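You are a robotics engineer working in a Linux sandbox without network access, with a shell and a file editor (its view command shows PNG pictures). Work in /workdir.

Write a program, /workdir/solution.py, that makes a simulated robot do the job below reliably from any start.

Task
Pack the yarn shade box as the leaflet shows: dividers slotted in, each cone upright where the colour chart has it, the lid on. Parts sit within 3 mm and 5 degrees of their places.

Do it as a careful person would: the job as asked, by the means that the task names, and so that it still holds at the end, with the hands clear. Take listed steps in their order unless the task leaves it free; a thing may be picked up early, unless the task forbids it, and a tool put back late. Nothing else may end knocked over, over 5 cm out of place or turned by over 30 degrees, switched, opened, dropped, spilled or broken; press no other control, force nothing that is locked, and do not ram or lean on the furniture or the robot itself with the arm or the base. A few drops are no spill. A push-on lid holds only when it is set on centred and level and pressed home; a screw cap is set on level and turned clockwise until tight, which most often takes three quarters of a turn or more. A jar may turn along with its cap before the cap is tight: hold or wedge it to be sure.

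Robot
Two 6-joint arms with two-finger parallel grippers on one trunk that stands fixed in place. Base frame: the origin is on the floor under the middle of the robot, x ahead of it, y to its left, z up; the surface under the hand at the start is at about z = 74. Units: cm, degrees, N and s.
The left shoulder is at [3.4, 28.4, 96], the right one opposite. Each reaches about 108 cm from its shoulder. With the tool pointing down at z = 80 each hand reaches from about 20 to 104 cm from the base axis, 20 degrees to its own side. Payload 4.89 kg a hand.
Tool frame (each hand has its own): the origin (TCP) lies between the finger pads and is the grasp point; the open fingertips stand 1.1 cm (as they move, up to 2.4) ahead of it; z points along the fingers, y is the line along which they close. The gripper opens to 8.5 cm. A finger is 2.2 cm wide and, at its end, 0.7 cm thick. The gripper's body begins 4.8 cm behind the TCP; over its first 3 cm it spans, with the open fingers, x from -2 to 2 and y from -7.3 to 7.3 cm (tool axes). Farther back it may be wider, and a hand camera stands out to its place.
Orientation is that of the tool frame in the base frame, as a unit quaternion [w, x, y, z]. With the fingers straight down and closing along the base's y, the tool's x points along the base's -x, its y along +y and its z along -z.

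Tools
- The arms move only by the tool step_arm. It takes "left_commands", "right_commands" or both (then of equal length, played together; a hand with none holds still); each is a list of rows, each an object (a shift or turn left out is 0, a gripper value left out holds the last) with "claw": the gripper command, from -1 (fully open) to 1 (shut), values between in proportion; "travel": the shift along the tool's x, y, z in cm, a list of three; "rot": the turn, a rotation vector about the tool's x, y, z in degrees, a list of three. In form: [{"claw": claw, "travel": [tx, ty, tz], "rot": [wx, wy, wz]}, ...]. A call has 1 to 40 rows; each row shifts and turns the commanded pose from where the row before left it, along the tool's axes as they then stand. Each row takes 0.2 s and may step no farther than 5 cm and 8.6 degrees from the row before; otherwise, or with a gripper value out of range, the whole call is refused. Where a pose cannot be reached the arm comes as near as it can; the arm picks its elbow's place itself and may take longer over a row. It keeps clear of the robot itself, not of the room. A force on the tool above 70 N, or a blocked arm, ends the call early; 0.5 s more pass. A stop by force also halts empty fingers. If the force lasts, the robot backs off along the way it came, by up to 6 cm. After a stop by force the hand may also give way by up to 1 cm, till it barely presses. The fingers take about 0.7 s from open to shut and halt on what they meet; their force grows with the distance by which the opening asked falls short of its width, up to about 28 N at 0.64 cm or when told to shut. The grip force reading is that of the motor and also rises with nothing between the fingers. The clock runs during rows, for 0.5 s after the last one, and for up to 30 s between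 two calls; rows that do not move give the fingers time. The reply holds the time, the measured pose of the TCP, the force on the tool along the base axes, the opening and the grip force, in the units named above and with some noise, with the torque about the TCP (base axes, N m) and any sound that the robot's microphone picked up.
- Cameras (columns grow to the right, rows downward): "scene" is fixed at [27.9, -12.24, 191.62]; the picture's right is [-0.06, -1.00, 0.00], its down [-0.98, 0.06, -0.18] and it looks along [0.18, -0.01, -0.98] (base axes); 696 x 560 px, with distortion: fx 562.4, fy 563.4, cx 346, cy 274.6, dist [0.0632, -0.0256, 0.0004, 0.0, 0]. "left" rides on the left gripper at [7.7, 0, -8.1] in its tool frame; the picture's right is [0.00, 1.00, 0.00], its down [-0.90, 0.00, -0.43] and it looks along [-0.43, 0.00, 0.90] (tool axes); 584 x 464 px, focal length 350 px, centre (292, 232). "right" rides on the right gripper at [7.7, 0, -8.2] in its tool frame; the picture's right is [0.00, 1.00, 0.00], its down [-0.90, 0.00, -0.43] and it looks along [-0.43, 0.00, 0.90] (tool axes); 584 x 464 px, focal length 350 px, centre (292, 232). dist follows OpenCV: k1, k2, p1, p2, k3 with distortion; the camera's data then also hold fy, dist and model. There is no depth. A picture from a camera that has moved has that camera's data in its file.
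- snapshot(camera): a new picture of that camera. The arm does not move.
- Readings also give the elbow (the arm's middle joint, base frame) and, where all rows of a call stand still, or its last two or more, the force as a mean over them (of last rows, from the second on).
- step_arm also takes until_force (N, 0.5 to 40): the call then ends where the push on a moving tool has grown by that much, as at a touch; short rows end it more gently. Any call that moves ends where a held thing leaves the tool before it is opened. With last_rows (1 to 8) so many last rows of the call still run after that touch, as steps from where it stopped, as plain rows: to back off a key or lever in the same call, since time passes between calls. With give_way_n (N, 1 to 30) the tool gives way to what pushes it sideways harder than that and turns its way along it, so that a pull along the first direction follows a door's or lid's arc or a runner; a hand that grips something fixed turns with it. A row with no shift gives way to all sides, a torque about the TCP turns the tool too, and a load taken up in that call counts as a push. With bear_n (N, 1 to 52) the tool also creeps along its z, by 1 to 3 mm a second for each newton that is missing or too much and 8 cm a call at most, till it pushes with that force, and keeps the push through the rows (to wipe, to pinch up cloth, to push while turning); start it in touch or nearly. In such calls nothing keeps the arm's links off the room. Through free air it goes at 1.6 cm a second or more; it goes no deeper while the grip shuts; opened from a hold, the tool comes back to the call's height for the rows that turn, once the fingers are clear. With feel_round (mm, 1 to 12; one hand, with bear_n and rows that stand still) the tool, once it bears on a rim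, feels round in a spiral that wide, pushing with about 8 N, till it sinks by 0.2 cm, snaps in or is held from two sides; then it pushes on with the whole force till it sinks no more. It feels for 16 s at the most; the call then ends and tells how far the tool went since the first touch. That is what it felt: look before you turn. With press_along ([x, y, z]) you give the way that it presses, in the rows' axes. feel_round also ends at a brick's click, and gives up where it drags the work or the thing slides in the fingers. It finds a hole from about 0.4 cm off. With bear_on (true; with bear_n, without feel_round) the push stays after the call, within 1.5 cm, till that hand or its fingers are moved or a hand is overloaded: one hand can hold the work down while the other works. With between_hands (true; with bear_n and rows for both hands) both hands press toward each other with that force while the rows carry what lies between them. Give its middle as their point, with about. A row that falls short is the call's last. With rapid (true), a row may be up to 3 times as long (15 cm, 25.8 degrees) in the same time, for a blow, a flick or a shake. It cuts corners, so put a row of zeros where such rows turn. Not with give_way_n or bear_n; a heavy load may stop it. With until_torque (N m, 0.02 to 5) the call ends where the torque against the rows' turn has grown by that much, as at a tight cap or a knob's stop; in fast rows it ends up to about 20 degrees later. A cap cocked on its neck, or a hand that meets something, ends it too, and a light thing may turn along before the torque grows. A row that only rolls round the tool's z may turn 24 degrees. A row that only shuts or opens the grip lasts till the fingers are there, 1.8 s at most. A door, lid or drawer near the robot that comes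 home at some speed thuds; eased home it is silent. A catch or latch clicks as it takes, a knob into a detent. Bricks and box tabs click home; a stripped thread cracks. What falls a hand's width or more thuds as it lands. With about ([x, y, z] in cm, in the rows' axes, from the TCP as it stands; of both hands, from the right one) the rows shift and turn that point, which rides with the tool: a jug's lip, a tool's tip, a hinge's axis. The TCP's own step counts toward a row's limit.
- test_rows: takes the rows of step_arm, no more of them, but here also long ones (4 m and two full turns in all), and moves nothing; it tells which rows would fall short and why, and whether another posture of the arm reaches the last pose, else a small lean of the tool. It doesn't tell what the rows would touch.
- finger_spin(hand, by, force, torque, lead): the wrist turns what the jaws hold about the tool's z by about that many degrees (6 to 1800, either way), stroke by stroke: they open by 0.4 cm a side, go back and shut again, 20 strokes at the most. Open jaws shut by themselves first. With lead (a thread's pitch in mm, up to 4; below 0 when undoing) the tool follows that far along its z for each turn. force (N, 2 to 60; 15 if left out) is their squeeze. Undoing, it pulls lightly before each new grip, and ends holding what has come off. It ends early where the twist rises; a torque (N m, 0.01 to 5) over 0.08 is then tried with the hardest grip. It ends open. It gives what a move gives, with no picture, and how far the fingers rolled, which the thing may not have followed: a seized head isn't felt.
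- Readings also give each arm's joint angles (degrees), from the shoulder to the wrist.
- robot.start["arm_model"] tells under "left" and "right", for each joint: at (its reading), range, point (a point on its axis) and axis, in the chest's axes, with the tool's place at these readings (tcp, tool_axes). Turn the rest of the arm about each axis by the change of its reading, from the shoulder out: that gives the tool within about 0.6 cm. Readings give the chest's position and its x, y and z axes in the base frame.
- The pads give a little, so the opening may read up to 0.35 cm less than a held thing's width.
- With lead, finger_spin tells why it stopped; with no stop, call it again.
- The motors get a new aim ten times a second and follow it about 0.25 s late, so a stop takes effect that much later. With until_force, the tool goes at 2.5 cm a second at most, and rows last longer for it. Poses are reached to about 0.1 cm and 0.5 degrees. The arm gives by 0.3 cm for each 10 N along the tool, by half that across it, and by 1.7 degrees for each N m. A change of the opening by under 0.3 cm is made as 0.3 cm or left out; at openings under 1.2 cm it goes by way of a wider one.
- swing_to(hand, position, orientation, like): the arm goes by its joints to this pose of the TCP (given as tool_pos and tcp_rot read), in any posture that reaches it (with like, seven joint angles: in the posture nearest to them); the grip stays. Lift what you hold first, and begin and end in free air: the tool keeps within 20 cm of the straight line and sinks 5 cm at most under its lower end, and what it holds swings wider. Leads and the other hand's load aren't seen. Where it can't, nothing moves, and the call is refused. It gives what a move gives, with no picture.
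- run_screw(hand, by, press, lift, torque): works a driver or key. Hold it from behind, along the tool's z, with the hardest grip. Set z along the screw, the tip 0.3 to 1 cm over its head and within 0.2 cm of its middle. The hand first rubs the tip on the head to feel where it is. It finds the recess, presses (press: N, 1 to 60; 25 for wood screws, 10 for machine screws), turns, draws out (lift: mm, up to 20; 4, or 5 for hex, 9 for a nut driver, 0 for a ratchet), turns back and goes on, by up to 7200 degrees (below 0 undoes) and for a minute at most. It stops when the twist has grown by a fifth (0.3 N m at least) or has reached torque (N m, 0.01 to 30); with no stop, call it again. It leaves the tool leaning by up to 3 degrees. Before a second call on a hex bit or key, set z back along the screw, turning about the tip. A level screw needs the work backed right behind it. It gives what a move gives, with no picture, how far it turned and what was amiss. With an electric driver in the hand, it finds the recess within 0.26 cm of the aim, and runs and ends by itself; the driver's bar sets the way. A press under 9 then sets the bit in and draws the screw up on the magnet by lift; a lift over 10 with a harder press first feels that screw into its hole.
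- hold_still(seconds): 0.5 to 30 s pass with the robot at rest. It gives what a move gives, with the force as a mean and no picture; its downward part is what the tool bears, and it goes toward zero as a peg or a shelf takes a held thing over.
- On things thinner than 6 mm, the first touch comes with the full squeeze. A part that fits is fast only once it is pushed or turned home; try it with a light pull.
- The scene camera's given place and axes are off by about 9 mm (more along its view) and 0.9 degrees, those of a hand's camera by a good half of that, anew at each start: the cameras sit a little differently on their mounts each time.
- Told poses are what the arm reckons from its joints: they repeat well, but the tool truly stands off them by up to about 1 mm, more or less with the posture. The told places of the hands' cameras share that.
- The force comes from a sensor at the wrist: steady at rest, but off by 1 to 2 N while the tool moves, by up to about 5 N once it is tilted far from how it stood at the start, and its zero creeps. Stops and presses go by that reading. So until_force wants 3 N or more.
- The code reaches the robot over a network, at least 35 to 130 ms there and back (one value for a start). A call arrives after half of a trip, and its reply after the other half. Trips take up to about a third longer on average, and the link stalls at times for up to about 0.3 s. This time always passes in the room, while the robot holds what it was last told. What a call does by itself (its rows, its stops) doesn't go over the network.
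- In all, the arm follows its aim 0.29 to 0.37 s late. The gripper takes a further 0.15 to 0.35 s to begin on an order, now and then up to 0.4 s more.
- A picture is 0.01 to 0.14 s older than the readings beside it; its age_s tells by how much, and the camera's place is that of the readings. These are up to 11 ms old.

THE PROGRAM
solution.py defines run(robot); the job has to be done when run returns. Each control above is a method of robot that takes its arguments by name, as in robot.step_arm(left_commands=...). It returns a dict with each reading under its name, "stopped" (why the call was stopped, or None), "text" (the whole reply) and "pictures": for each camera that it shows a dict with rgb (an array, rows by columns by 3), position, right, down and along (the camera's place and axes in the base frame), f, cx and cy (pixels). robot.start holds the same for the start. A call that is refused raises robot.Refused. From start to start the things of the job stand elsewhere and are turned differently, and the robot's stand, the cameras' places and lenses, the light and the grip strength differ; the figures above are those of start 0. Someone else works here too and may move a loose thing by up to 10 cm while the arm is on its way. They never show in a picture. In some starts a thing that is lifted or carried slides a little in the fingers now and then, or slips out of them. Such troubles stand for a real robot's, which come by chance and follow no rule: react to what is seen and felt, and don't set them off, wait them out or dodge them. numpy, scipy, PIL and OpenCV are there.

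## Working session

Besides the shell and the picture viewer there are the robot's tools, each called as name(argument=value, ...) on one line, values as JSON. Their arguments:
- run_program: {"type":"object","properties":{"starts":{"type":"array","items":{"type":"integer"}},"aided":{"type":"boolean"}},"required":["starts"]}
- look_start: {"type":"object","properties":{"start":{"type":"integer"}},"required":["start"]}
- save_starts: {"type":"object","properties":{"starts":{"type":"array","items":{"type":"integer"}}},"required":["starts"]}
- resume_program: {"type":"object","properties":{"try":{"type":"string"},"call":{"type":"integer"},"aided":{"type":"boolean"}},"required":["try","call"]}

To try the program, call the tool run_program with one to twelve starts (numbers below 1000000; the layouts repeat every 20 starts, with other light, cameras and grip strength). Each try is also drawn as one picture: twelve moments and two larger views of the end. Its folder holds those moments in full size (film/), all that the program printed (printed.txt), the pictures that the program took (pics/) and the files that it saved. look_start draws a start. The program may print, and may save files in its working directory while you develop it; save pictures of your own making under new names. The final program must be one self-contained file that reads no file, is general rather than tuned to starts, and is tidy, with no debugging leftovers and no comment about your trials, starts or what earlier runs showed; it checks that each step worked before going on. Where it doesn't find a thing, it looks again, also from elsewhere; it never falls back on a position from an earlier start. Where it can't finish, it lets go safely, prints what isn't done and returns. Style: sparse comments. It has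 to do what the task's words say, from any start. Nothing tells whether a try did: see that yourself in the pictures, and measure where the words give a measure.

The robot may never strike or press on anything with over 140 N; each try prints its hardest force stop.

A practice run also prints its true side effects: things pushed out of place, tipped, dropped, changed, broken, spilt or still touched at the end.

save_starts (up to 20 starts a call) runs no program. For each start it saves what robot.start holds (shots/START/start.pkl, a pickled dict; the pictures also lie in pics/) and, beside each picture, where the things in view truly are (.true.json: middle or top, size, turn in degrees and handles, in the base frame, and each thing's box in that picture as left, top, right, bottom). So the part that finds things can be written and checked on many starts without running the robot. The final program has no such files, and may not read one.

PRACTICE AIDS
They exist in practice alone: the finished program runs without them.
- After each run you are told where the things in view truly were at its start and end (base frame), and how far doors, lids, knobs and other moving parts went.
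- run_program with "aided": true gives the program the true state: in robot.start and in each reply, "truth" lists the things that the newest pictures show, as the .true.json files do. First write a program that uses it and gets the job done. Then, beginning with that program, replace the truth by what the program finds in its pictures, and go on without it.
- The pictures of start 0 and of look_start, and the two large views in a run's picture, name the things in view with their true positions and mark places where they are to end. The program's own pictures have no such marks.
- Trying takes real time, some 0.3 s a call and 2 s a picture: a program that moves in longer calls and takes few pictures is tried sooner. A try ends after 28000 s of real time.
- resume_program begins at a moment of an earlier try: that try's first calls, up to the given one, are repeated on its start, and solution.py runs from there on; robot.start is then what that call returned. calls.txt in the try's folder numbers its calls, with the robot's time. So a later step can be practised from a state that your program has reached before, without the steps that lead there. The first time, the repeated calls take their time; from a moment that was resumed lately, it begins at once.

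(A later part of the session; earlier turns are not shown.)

```bash
cd /workdir; ls; wc -l src/*; cat src/a_base.py src/b_arm.py
```

```text
build.sh
dev
pics
runs
shots
solution.py
src
start0
  105 src/a_base.py
  169 src/b_arm.py
  150 src/c_view.py
  224 src/d_find.py
  295 src/e_job.py
   47 src/z_debug.py
  990 total
"""Pack the yarn shade box: long dividers, short dividers, the cones row by row, the lid."""
import cv2
import numpy as np
from scipy.ndimage import gaussian_filter1d, minimum_filter1d
from scipy.optimize import least_squares, linear_sum_assignment
from scipy.spatial.transform import Rotation

# Sizes in cm. Heights are above the table. The box's label is on its -y wall.
TABLE = 74.0
FLOOR, RIM = 0.8, 4.4
OUTER, INNER, BASE, LID = (11.95, 9.1), (11.25, 8.4), (12.55, 9.7), (12.4, 9.55)
PITCH = 5.7
LONG, SHORT, CARD_HEIGHT, CARD = 23.2, 16.6, 3.6, 0.3
RACK_TOP = 4.2
CONE_HEIGHT, SHOULDER, HEM = 6.0, 5.22, 0.55
CORE_R, SHOULDER_R, HEM_R = 0.9, 1.41, 2.03
LID_HEIGHT, KNOB_TOP, KNOB_R = 6.55, 8.95, 1.3
OPEN = 8.5

# The chart's shades in order, as the logarithm of the yarn's RGB over that of the cone's core.
NAMES = "red orange yellow green teal blue purple pink brown grey black white".split()
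SHADES = np.array([[-0.19, -1.09, -0.80], [0.06, -0.44, -0.94], [0.05, 0.03, -0.93], [-0.96, -0.22, -0.69],
                   [-1.30, -0.20, 0.10], [-1.19, -0.76, 0.14], [-0.62, -0.92, 0.04], [0.08, -0.18, 0.25],
                   [-0.67, -0.85, -0.84], [-0.40, -0.25, 0.04], [-1.24, -1.10, -0.83], [0.10, 0.23, 0.47]])

X, Y, Z = np.eye(3)
FLIP = np.diag([-1.0, 1.0, -1.0])
CAMERA_PLACE = np.array([7.7, 0.0, -8.2])
CAMERA_AXES = np.array([[0, -0.9028, -0.43], [1, 0, 0], [0, -0.43, 0.9028]])


class Failure(Exception):
    """A step that cannot be finished."""


def wrap(angle, period=360.0):
    return (angle + period / 2) % period - period / 2


def unit(v):
    return v / np.maximum(np.linalg.norm(v, axis=-1, keepdims=True), 1e-9)


def turn(vector):
    return Rotation.from_rotvec(np.radians(vector)).as_matrix()


def turn_of(matrix):
    return np.degrees(Rotation.from_matrix(matrix).as_rotvec())


def bearing(v):
    return float(np.degrees(np.arctan2(v[1], v[0])))


class Pose:
    def __init__(self, p=(0, 0, 0), R=None):
        self.p = np.array(p, float)
        self.R = np.eye(3) if R is None else np.array(R, float)

    def __matmul__(self, other):
        return Pose(self(other.p), self.R @ other.R)

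    def __call__(self, points):
        return np.asarray(points) @ self.R.T + self.p

    def inverse(self):
        return Pose(-self.R.T @ self.p, self.R.T)

    def shifted(self, by):
        return Pose(self.p + by, self.R)

    def raised(self, by):
        return self.shifted(by * Z)

    def at_height(self, z):
        return self.raised(z - self.p[2])

    def nudged(self, step):
        """Shifted by step[:3] and turned by step[3:] in its own axes."""
        return self @ Pose(step[:3], turn(step[3:]))

    @property
    def yaw(self):
        return bearing(self.R[:, 0])


def flat(p, yaw):
    return Pose(p, turn(yaw * Z))


def tool_axes(yaw, tilt=0.0, roll=0.0):
    """Fingers down. They lean away from the camera's side when tilt is negative."""
    return Rotation.from_euler("ZYX", [yaw, tilt, roll], degrees=True).as_matrix() @ FLIP


def tool_angles(R):
    return Rotation.from_matrix(R @ FLIP).as_euler("ZYX", degrees=True)


def fingertip(opening):
    """How far the fingertips stand ahead of the TCP."""
    return 1.1 + 5.7 * (np.sqrt(1 - (opening / 11.4 - 0.103) ** 2) - 0.767)


class Arm:
    """One arm with its gripper and its camera."""

    def __init__(self, robot, side):
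        self.robot, self.side = robot, side
        self.sign = 1 if side == "left" else -1
        self.reading = robot.start
        model = robot.start["arm_model"][side]
        used = [i for i, axis in enumerate(model["axis"]) if np.any(axis)]
        chest = np.array(robot.start["chest position"])
        self.points = np.array(model["point"])[used] + chest
        self.axes = unit(np.array(model["axis"])[used])
        self.home = np.array(model["at"])[used]
        self.ranges = np.array(model["range"])[used]
        self.home_pose = Pose(model["tcp"] + chest, np.array(model["tool_axes"]).T)
        self.aim = self.pose
        self.mount = np.zeros(6)
        self.table = TABLE

    @property
    def pose(self):
        w, *xyz = self.reading[self.side + "_tcp_rot"]
        return Pose(self.reading[self.side + "_tool_pos"], Rotation.from_quat([*xyz, w]).as_matrix())

    @property
    def opening(self):
        return self.reading[self.side + "_grip_width"]

    @property
    def wrench(self):
        force = self.reading.get(self.side + "_mean force", self.reading[self.side + "_force"])
        return np.r_[force, self.reading[self.side + "_moment"]]

    def heading(self, p):
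        """The direction of the arm's plane when its tool is at p."""
        d = p[:2] - self.points[0, :2]
        return bearing(d) + self.sign * np.degrees(np.arcsin(min(13.0 / np.linalg.norm(d), 1)))

    def angles(self, pose):
        yaw, tilt, roll = tool_angles(pose.R)
        heading = self.heading(pose.p)
        return np.array([heading + wrap(yaw - heading), tilt, roll])

    def forward(self, joints):
        frame, points, axes = Pose(), [], []
        for point, axis, angle in zip(self.points, self.axes, joints - self.home):
            points.append(frame(point))
            axes.append(frame.R @ axis)
            R = turn(axis * angle)
            frame = frame @ Pose(point - R @ point, R)
        return frame @ self.home_pose, np.array(points), np.array(axes)

    def solve(self, pose):
        """Joint angles for a pose, or None."""
        joints = self.home.copy()
        pan = self.heading(pose.p) - self.heading(self.home_pose.p)
        joints[0] += pan * self.axes[0, 2]
        joints[5] += (self.angles(pose)[0] - self.angles(self.home_pose)[0] - pan) * self.axes[5, 2]
        for _ in range(30):
            now, points, axes = self.forward(joints)
            error = np.r_[pose.p - now.p, 20 * np.radians(turn_of(pose.R @ now.R.T))]
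            if np.linalg.norm(error) < 0.05:
                return joints
            J = np.c_[np.cross(axes, now.p - points), 20 * axes].T
            step = np.degrees(np.linalg.solve(J.T @ J + np.eye(6), J.T @ error))
            joints += step * min(1, 25 / np.abs(step).max())
        return None

    def reaches(self, *poses):
        for pose in poses:
            joints = self.solve(pose)
            if joints is None or not 22 < joints[2] < 156 or abs(joints[4] - 90) > 65:
                return False
            if np.any(joints < self.ranges[:, 0] + 6) or np.any(joints > self.ranges[:, 1] - 6):
                return False
        return True

    def send(self, rows, **options):
        self.reading = self.robot.step_arm(**{self.side + "_commands": rows}, **options)
        short = f"{self.side} hand out of reach" in self.reading["text"]
        return self.reading["stopped"] or ("out of reach" if short else None)

    def path(self, start, end, speed):
        a, b = self.angles(start), self.angles(end)
        length = max(np.linalg.norm(end.p - start.p) / speed, np.linalg.norm(b - a) / 7.5, 1e-3)
        steps = np.ones(int(np.ceil(length)))
        if speed > 1 and len(steps) > 1:
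            steps = np.r_[0.3, 0.7, steps[1:], 0.6, 0.2]
        return [Pose(start.p + t * (end.p - start.p), tool_axes(*(a + t * (b - a))))
                for t in np.cumsum(steps) / steps.sum()]

    def follow(self, poses, opening=None, rest=0, **options):
        """Runs through the poses and returns why it stopped early, or None."""
        poses = poses + poses[-1:] * rest
        for first in range(0, len(poses), 40):
            rows = []
            for pose in poses[first:first + 40]:
                step = self.aim.inverse() @ pose
                rows.append({"travel": step.p.tolist(), "rot": turn_of(step.R).tolist()})
                self.aim = pose
            if opening is not None:
                rows[0]["claw"] = 1 - 2 * opening / OPEN
            stopped = self.send(rows, **options)
            miss = self.aim.inverse() @ self.pose
            if stopped or np.linalg.norm(miss.p) > 0.5 or np.linalg.norm(turn_of(miss.R)) > 1.5:
                self.aim = self.pose
            if stopped:
                return stopped
        return None

    def move(self, *goals, speed=4.5, **options):
        poses = [self.aim]
        for goal in goals:
            poses += self.path(poses[-1], goal, speed)
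        return self.follow(poses[1:], **options)

    def feel(self, goal, force=5.0, speed=0.5, **options):
        """A slow move that ends at a touch."""
        return self.move(goal, speed=speed, until_force=force, **options)

    def settle(self, goal, within=0.03, degrees=0.13, tries=4):
        """Reaches a pose exactly. Tiny steps are ignored by the arm, so each trim comes from above."""
        for _ in range(tries):
            stopped = self.follow(self.path(self.aim, goal.raised(0.3), 1.0) + [goal], rest=1)
            if stopped:
                return stopped
            now = self.aim = self.pose
            if np.linalg.norm((now.p - goal.p)[:2]) < within \
                    and np.linalg.norm(turn_of(now.R.T @ goal.R)) < degrees:
                break
        return None

    def grip(self, opening):
        self.send([{"claw": 1 - 2 * opening / OPEN}, {}])
        return self.opening

    def look(self):
        return View(self.robot.snapshot(camera=self.side)["pictures"][self.side], self)

    def vantage(self, target, distance, yaw, tilt):
        """A reachable pose that puts the target just above the middle of the picture."""
        for lean in np.arange(tilt, -35, -6.0):
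            R = tool_axes(yaw, lean)
            pose = Pose(target - R @ (CAMERA_PLACE + distance * np.array([-0.28, 0, 0.96])), R)
            if self.reaches(pose):
                return pose
        return None

    def travel(self, goal, height=0.0, **options):
        """Goes up, across and down, with the TCP at least that high on the way across."""
        goals = [self.aim.at_height(height)] if self.aim.p[2] < height - 0.5 else []
        if goal.p[2] < height - 0.5:
            goals.append(goal.at_height(height))
        return self.move(*goals, goal, **options)

    def inspect(self, target, distance, yaw=None, tilt=16.0):
        """A picture of the target, or None if the arm cannot get there."""
        pose = self.vantage(target, distance, self.heading(target) if yaw is None else yaw, tilt)
        if pose is None:
            return None
        self.travel(pose, min(pose.p[2], self.table + 20), rest=1)
        return self.look()

    def park(self):
        p = self.points[0] * [1, 1, 0] + [36, 12 * self.sign, self.table + 31]
        if np.linalg.norm(self.aim.p - p) > 1:
            self.travel(Pose(p, tool_axes(self.heading(p))), self.table + 20)
```

```bash
cd /workdir; cat src/c_view.py src/d_find.py
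```

```text
class View:
    """A picture of a hand camera, with the geometry to measure in it."""

    def __init__(self, picture, arm):
        self.arm, self.opening = arm, arm.opening
        axes = np.array([picture[k] for k in ("right", "down", "along")]).T
        self.tool = Pose(arm.pose.p, axes @ CAMERA_AXES.T)
        self.told = Pose(self.tool(CAMERA_PLACE), axes)
        self.rgb = cv2.GaussianBlur(np.asarray(picture["rgb"], np.float32), (0, 0), 0.7)
        self.grey = self.rgb @ np.float32([0.55, 0.3, 0.15])
        self.f, self.centre = picture["f"], np.array([picture["cx"], picture["cy"]]) - 0.5
        self.camera = self.told.nudged(arm.mount)
        self.clear = np.zeros(self.grey.shape, np.uint8)
        self.clear[4:-4, 4:-4] = 1
        self.hide_fingers()

    def hide_fingers(self):
        tip, gap = fingertip(self.opening), self.opening / 2
        grow = 0.1 if self.arm.mount.any() else 0.5
        for side in (-1, 1):
            for sections in (((1.1, gap, gap + 0.7, tip), (1.1, gap, gap + 0.8, tip - 3.8)),
                             ((0.8, gap + 0.5, gap + 1.3, tip - 0.8), (1.5, gap, gap + 2.0, tip - 4.2)),
                             ((1.5, gap + 0.2, gap + 1.8, tip - 4.0), (1.9, gap + 0.2, gap + 5.5, tip - 6.3))):
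                corners = [(s * (x + grow), side * y, z + grow) for x, near, far, z in sections
                           for s in (-1, 1) for y in (near - grow, far + grow)]
                self.hide(self.tool(corners))

    def hide(self, corners):
        pixels = np.clip(self.project(corners), -3000, 3000).astype(np.int32)
        cv2.fillConvexPoly(self.clear, cv2.convexHull(pixels), 0)

    def project(self, points):
        q = (np.asarray(points) - self.camera.p) @ self.camera.R
        return q[..., :2] / np.maximum(q[..., 2:], 0.01) * self.f + self.centre

    def ray(self, pixels):
        q = (np.asarray(pixels) - self.centre) / self.f
        return np.concatenate([q, np.ones_like(q[..., :1])], -1) @ self.camera.R.T

    def on_plane(self, pixels, z):
        ray = self.ray(pixels)
        return self.camera.p + ray * ((z - self.camera.p[2]) / np.minimum(ray[..., 2:], -1e-3))

    def sample(self, image, pixels):
        shape = pixels.shape[:-1]
        grid = np.clip(pixels, -9, 9999).astype(np.float32).reshape(-1, shape[-1], 2)
        return cv2.remap(image, grid, None, cv2.INTER_LINEAR).reshape(shape + image.shape[2:])

    def colours(self, points):
        """The colours at the points, and which of them can be seen."""
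        pixels = self.project(points)
        return self.sample(self.rgb, pixels), self.sample(self.clear, pixels) > 0

    def edges(self, points, along, toward, reach, coloured=False):
        """Seeks each model edge within reach pixels; the bright side lies in the toward direction."""
        pixels = self.project(points)
        tangent = unit(self.project(points + 0.05 * along) - pixels)
        normal = tangent[:, ::-1] * [1, -1]
        normal *= np.sign(((self.project(points + 0.05 * toward) - pixels) * normal).sum(1))[:, None]
        offsets = np.arange(-reach - 1.5, reach + 1.6, 0.5)
        line = pixels[:, None] + offsets[:, None] * normal[:, None]
        image = self.rgb if coloured else self.grey
        profile = sum(self.sample(image, line + k * tangent[:, None]) for k in (-1.5, 0, 1.5)) / 3
        slope = profile[:, 4:] - profile[:, :-4]
        if coloured:
            slope = np.linalg.norm(slope, axis=2)
        offsets, rows = offsets[2:-2], np.arange(len(points))
        peaks = (slope[:, 1:-1] >= slope[:, :-2]) & (slope[:, 1:-1] >= slope[:, 2:])
        best = (slope[:, 1:-1] * peaks * (1 - 0.5 * np.abs(offsets[1:-1]) / reach)).argmax(1)
        a, b, c = (slope[rows, best + k] for k in range(3))
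        shift = offsets[best + 1] + np.clip(0.25 * (a - c) / np.minimum(a - 2 * b + c, -1e-6), -0.3, 0.3)
        found = pixels + shift[:, None] * normal
        visible = (self.sample(self.clear, pixels) > 0) & (self.sample(self.clear, found) > 0)
        return found, normal, visible, visible & peaks[rows, best] & (b > 7)


def segments(*lines, spacing=0.45):
    """Edge points from (start, end, toward the bright side)."""
    parts = []
    for start, end, toward in lines:
        start, end = np.array(start, float), np.array(end, float)
        points = np.linspace(start, end, max(2, int(np.linalg.norm(end - start) / spacing) + 1))
        parts.append([points, np.tile(unit(end - start), (len(points), 1)), np.tile(toward, (len(points), 1))])
    return np.concatenate(parts, axis=1)


def rectangle(half, z, inward=1, margin=0.5):
    a, b = half
    return segments(*[((margin - a, s * b, z), (a - margin, s * b, z), -s * inward * Y) for s in (-1, 1)],
                    *[((s * a, margin - b, z), (s * a, b - margin, z), -s * inward * X) for s in (-1, 1)])


def circle(radius, z, count=32):
    angle = np.arange(count) * 2 * np.pi / count
    out = np.c_[np.cos(angle), np.sin(angle), 0 * angle]
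    return np.array([radius * out + z * Z, np.cross(Z, out), -out])


def placed(model, pose):
    return pose(model[0]), model[1] @ pose.R.T, model[2] @ pose.R.T


def fit(views, model, pose, slack, reaches=(6, 3, 2), coloured=False):
    """Fits a model's edges to the views; slack is how far each of the pose's six values may go.

    Returns the pose and the share of the visible edge that agrees with it.
    """
    slack = np.array(slack, float)
    free, x = slack > 0, np.zeros(6)

    def errors(values):
        x[free] = values
        points = pose.nudged(x)(model[0])
        return np.concatenate([((view.project(points) - found) * normal).sum(1)[good]
                               for view, (found, normal, _, good) in zip(views, seen)])

    for reach in reaches:
        seen = [view.edges(*placed(model, pose.nudged(x)), reach, coloured) for view in views]
        if sum(s[3].sum() for s in seen) < 8:
            return pose, 0.0
        solved = least_squares(lambda v: np.r_[errors(v), 0.5 * v / slack[free]], x[free],
                               loss="cauchy", f_scale=reach / 4, x_scale=1.0, max_nfev=15, ftol=1e-4)
        agreeing = (np.abs(errors(solved.x)) < 1.0).sum()
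    return pose.nudged(x), agreeing / sum(s[2].sum() for s in seen)


def plan_view(view, centre, radius, z, cell, yaw=0.0):
    """Points of a square grid on a level plane: columns along the yaw's x, rows along its y."""
    ticks = np.arange(-radius, radius + cell / 2, cell)
    R = turn(yaw * Z)
    points = np.r_[centre[:2], z] + ticks[None, :, None] * R[:, 0] + ticks[:, None, None] * R[:, 1]
    return points, view.project(points)


def offset(image, rows, columns):
    return np.roll(image, (-int(round(rows)), -int(round(columns))), (0, 1))


def ridges(grey, clear, gap):
    """How clearly each cell lies on a bright strip that runs along the rows, and where that is known."""
    light = cv2.blur(np.log(grey + 12), (3, 1))
    known = clear * offset(clear, gap, 0) * offset(clear, -gap, 0)
    rise = light - np.maximum(offset(light, gap, 0), offset(light, -gap, 0))
    return np.clip(rise / 0.15, 0, 1) * known, known


def run_mean(image, length):
    return cv2.blur(image, (int(length) | 1, 1), borderType=cv2.BORDER_CONSTANT)


RIM_EDGES = np.concatenate([rectangle(OUTER, RIM), rectangle(INNER, RIM, -1)], axis=1)
LID_EDGES = np.concatenate([rectangle(LID, LID_HEIGHT), circle(KNOB_R, KNOB_TOP)], axis=1)
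LEVEL = (3, 3, 0, 0, 0, 10)


def card_edges(length):
    """The top face of a divider, whose frame lies in the middle of that face."""
    end = length / 2 - 0.5
    return segments(*[((-end, s * CARD / 2, 0), (end, s * CARD / 2, 0), -s * Y) for s in (-1, 1)])


def held_edge(view, card):
    """The top edge of a held divider that faces away from the camera, before the fingers."""
    side = -np.sign(card.inverse()(view.camera.p)[1])
    return segments(((-1.4, side * CARD / 2, 0), (-7.6, side * CARD / 2, 0), -side * Y), spacing=0.15)


def card_shift(view, card, length, search=1.5):
    """How far along itself a divider lies off the pose, by its ends and notches; None if they don't show."""
    marks = [(0.12 - length / 2, 1), (length / 2 - 0.12, -1)]
    if length == LONG:
        marks += [(n * PITCH + s * 0.32, s) for n in (-1, 0, 1) for s in (-1, 1)]
    step = 0.04
    along = np.arange(-length / 2 - search - 1, length / 2 + search + 1, step)
    pixels = view.project(card(along[None, :, None] * X + np.array([-0.06, 0, 0.06])[:, None, None] * Y))
    light = np.log(view.sample(view.grey, pixels).mean(0) + 12)
    slope = np.gradient(gaussian_filter1d(light, 2.5)) / step
    slope *= minimum_filter1d(view.sample(view.clear, pixels).min(0), 13)
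    shifts = np.arange(-search, search, step)
    curves = np.array([sign * np.interp(at + shifts, along, slope) for at, sign in marks])
    best = np.clip(curves, -1, 1.5).sum(0).argmax()
    near = np.abs(shifts - shifts[best]) < 0.25
    weights = [np.maximum(c[near] - c[near].max() / 2, 0) for c in curves if c[near].max() > 0.3]
    if len(weights) < (2 if length == LONG else 1):
        return None
    return float(np.mean([w @ shifts[near] / w.sum() for w in weights]))


def fit_card(view, card, length):
    """Refines the pose of a standing divider; None if it is not there."""
    card, share = fit([view], card_edges(length), card, (0, 3, 0, 0, 0, 5), (5, 3, 2))
    shift = card_shift(view, card, length)
    return card @ Pose(shift * X) if share > 0.5 and shift is not None else None


def find_box(view, centre, radius):
    """The box's pose up to a half turn, or None."""
    cell, z, best = 0.3, view.arm.table + RIM, []
    a, b = (np.array(OUTER) + INNER) / 2 / cell
    for yaw in np.arange(0, 90, 2.0):
        points, pixels = plan_view(view, centre, radius + 16, z, cell, yaw)
        grey, clear = view.sample(view.grey, pixels), np.float32(view.sample(view.clear, pixels))
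        maps = ridges(grey, clear, 2), ridges(grey.T.copy(), clear.T.copy(), 2)
        for quarter in (0, 1):
            scores, weights = [], []
            for way, (length, away) in enumerate(((a, b), (b, a))):
                for store, image in zip((scores, weights), maps[way ^ quarter]):
                    mean = run_mean(image, 2 * length)
                    store += [offset(mean, s * away, 0).T if way ^ quarter else offset(mean, s * away, 0)
                              for s in (-1, 1)]
            total = sum(scores) / (sum(weights) + 0.8)
            at = np.unravel_index(total.argmax(), total.shape)
            best.append((total[at], flat(points[at] - RIM * Z, yaw + 90 * quarter)))
    slack = (3, 3, 0.2, 0.2, 0.2, 10) if view.arm.mount.any() else (3, 3, 1, 1, 1, 10)
    fits = [fit([view], RIM_EDGES, pose, slack) for _, pose in sorted(best, key=lambda c: -c[0])[:3]]
    pose, share = max(fits, key=lambda f: f[1])
    return level(pose, view.arm.table) if share > 0.6 and sum(walls_seen(view, pose)) >= 3 else None


def level(box, table):
    return flat(np.r_[box(RIM * Z)[:2], table], box.yaw)


def walls_seen(view, box):
    """How many of the box's short and of its long walls show their rim where the pose has it."""
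    points, along, toward = placed(RIM_EDGES, box)
    found, normal, _, good = view.edges(points, along, toward, 2)
    good &= np.abs(((view.project(points) - found) * normal).sum(1)) < 1.3
    return [sum((good & (side * RIM_EDGES[0][:, k] > INNER[k] - 0.1)).sum() >= 16 for side in (-1, 1))
            for k in (0, 1)]


def calibrate(arm, views, box):
    """Finds the camera's true seat on the hand, and the table's height, from several views of the box."""
    x = np.r_[arm.mount, np.zeros(4)]

    def apply(values):
        for view in views:
            view.camera = view.told.nudged(values[:6])
        return box.nudged(np.r_[values[6:9], 0, 0, values[9]])

    def errors(values):
        points = apply(values)(RIM_EDGES[0])
        return np.concatenate([((view.project(points) - found) * normal).sum(1)[good]
                               for view, (found, normal, _, good) in zip(views, seen)])

    for reach in (14, 7, 3, 2):
        model = placed(RIM_EDGES, apply(x))
        seen = [view.edges(*model, reach) for view in views]
        x = least_squares(lambda v: np.r_[errors(v), v[:6], 10 * v[8]], x, loss="soft_l1", f_scale=0.3).x
    agreeing = (np.abs(errors(x)) < 1).sum() / sum(s[2].sum() for s in seen)
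    return x[:6], apply(x), agreeing


def label_evidence(view, box):
    """Positive if the label is seen on the -y wall or is missing from the +y wall, else negative."""
    evidence = 0.0
    eye = box.inverse()(view.camera.p)
    for side in (-1, 1):
        if (side * eye[1] - OUTER[1]) / eye[2] > 0.2:
            points = [(x, side * OUTER[1], z) for x in np.linspace(-5.5, 5.5, 23) for z in (1.6, 3.5)]
            rgb, seen = view.colours(box(points))
            if seen.sum() > 25:
                red = rgb[seen, 0] > 1.6 * rgb[seen, 1:].max(1)
                evidence -= side * (2 * red.mean() - 1)
    return evidence


def find_cards(view, centre, radius):
    """The dividers that stand in the rack, as (length, pose)."""
    cell, found = 0.15, []
    for yaw in np.arange(0, 180, 1.5):
        points, pixels = plan_view(view, centre, radius + 12, view.arm.table + RACK_TOP, cell, yaw)
        ridge, known = ridges(view.sample(view.grey, pixels), np.float32(view.sample(view.clear, pixels)), 3)
        for length in (LONG, SHORT):
            score = length * run_mean(ridge - 0.5 * known, length / cell)
            for _ in range(6):
                row, column = np.unravel_index(score.argmax(), score.shape)
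                if score[row, column] < 0.27 * length:
                    break
                found.append((score[row, column], length, flat(points[row, column], yaw)))
                score[max(row - 8, 0):row + 9, max(column - 80, 0):column + 81] = 0
    cards, tried = [], []
    for _, length, pose in sorted(found, key=lambda c: -c[0]):
        if not any(np.all(np.abs(other.inverse()(pose.p)[:2]) < (12, 1.5)) for other in tried):
            tried.append(pose)
            pose = fit_card(view, pose, length)
            if pose and view.colours(pose([length / 2 * X, -length / 2 * X]))[1].all():
                cards.append((length, pose))
    return cards


def find_lid(view, centre, radius, z):
    """The pose of the level lid whose lower edge is at height z, or None."""
    for knob in find_discs(view, centre, radius, z + KNOB_TOP, KNOB_R):
        poses = [flat(knob - KNOB_TOP * Z, yaw) for yaw in range(0, 180, 2)]
        pose = max(poses, key=lambda pose: view.edges(*placed(LID_EDGES, pose), 2, True)[3].sum())
        pose, share = fit([view], LID_EDGES, pose, LEVEL, (3, 2), coloured=True)
        print("  lid?", knob, pose.p, round(pose.yaw, 1), round(share, 2))
        if share > 0.6:
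            return pose
    return None


def find_discs(view, centre, radius, z, size):
    """Middles of tan discs of that radius at height z: the cones' cores or the lid's knob."""
    cell = size / 7
    points, pixels = plan_view(view, centre, radius + 2 * size, z, cell)
    colour = cv2.GaussianBlur(np.log(view.sample(view.rgb, pixels) + 10), (0, 0), 0.8)
    middle = cv2.blur(colour, (5, 5))
    score = np.zeros(colour.shape[:2], np.float32)
    for x, y, _ in circle(1, 0, 16)[0]:
        inside, outside = (np.linalg.norm(offset(colour, r * y, r * x) - middle, axis=2) for r in (4.8, 9.2))
        score += (np.minimum(outside / 0.25, 1) - np.minimum(inside / 0.2, 1.5)) / 16
    warm, yellow = middle[..., 0] - middle[..., 1], middle[..., 1] - middle[..., 2]
    score *= (warm > 0.05) & (warm < 0.42) & (yellow > 0.1) & (yellow < 0.62) & (view.sample(view.clear, pixels) > 0)
    peaks = (score > 0.4) & (score == cv2.dilate(score, np.ones((15, 15), np.uint8)))
    discs = []
    for point in points[peaks]:
        pose, share = fit([view], circle(size, 0), Pose(point), (1, 1, 0, 0, 0, 0), (3, 2), coloured=True)
        if share > 0.6 and view.colours(pose(circle(size, 0)[0]))[1].mean() > 0.7:
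            discs.append(pose.p)
    return discs


def shade_of(view, top):
    """The yarn's colour on the shoulder of an upright cone, relative to its core, which is lit alike."""
    ring = top + circle(1.17, SHOULDER - CONE_HEIGHT)[0]
    apart = np.linalg.norm(view.on_plane(view.project(ring), top[2]) - top, axis=1)
    toward = (ring - top)[:, :2] @ (view.camera.p - top)[:2]
    rgb, seen = view.colours(ring)
    use = seen & (apart > CORE_R + 0.25) & (toward >= np.median(toward))
    if use.sum() < 4:
        return None
    core = np.median(view.colours(top + circle(0.4, 0, 12)[0])[0], axis=0)
    return np.log((np.median(rgb[use], axis=0) + 0.15 * core.mean()) / (core + 0.15 * core.mean()))




def cone_hull(top):
    return top + np.r_[circle(HEM_R + 0.15, HEM - CONE_HEIGHT, 12)[0], circle(SHOULDER_R, 0, 12)[0]]


def outline(eye, top, bottom):
    """The outline of a frustum about z, seen from the eye; its ends are given as (radius, z)."""
    upper, lower = circle(*top), circle(*bottom)
    normal = np.cross(upper[1], upper[0] - lower[0])
    front = ((eye - upper[0]) * normal).sum(1) > 0
    parts = [upper[:, front != (eye[2] > top[1])], lower[:, front != (eye[2] < bottom[1])]]
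    flare = (bottom[0] - top[0]) / (top[1] - bottom[1])
    cosine = (top[0] + flare * (top[1] - eye[2])) / max(np.hypot(*eye[:2]), 1e-6)
    for side in (-1, 1) if abs(cosine) < 1 else ():
        out = turn((bearing(eye) + side * np.degrees(np.arccos(cosine))) * Z) @ X
        parts.append(segments((top[0] * out + top[1] * Z, bottom[0] * out + bottom[1] * Z, -out), spacing=0.3))
    return np.concatenate(parts, axis=1)


def cone_edges(view, cone, depth):
    """The outlines of a cone's core and yarn, down to that depth below its top, where its frame lies."""
    eye, step = cone.inverse()(view.camera.p), SHOULDER - CONE_HEIGHT
    parts = [outline(eye, (CORE_R, 0), (CORE_R, step)), outline(eye, (SHOULDER_R, step), (HEM_R, HEM - CONE_HEIGHT))]
    near, far = (0, 1) if eye[2] > step else (1, 0)
    hull = cv2.convexHull(np.float32(view.project(cone(parts[near][0]))))
    parts[far] = parts[far][:, [cv2.pointPolygonTest(hull, tuple(pixel), True) < -2
                                for pixel in view.project(cone(parts[far][0]))]]
    edges = np.concatenate(parts, axis=1)
    return edges[:, edges[0][:, 2] >= -depth]


def fit_cone(view, cone, slack=(1, 1, 0, 0, 0, 0), reaches=(6, 3, 2), depth=CONE_HEIGHT):
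    for stage in (reaches, reaches[-1:]):
        cone, share = fit([view], cone_edges(view, cone, depth), cone, slack, stage, coloured=True)
    return cone, share
```

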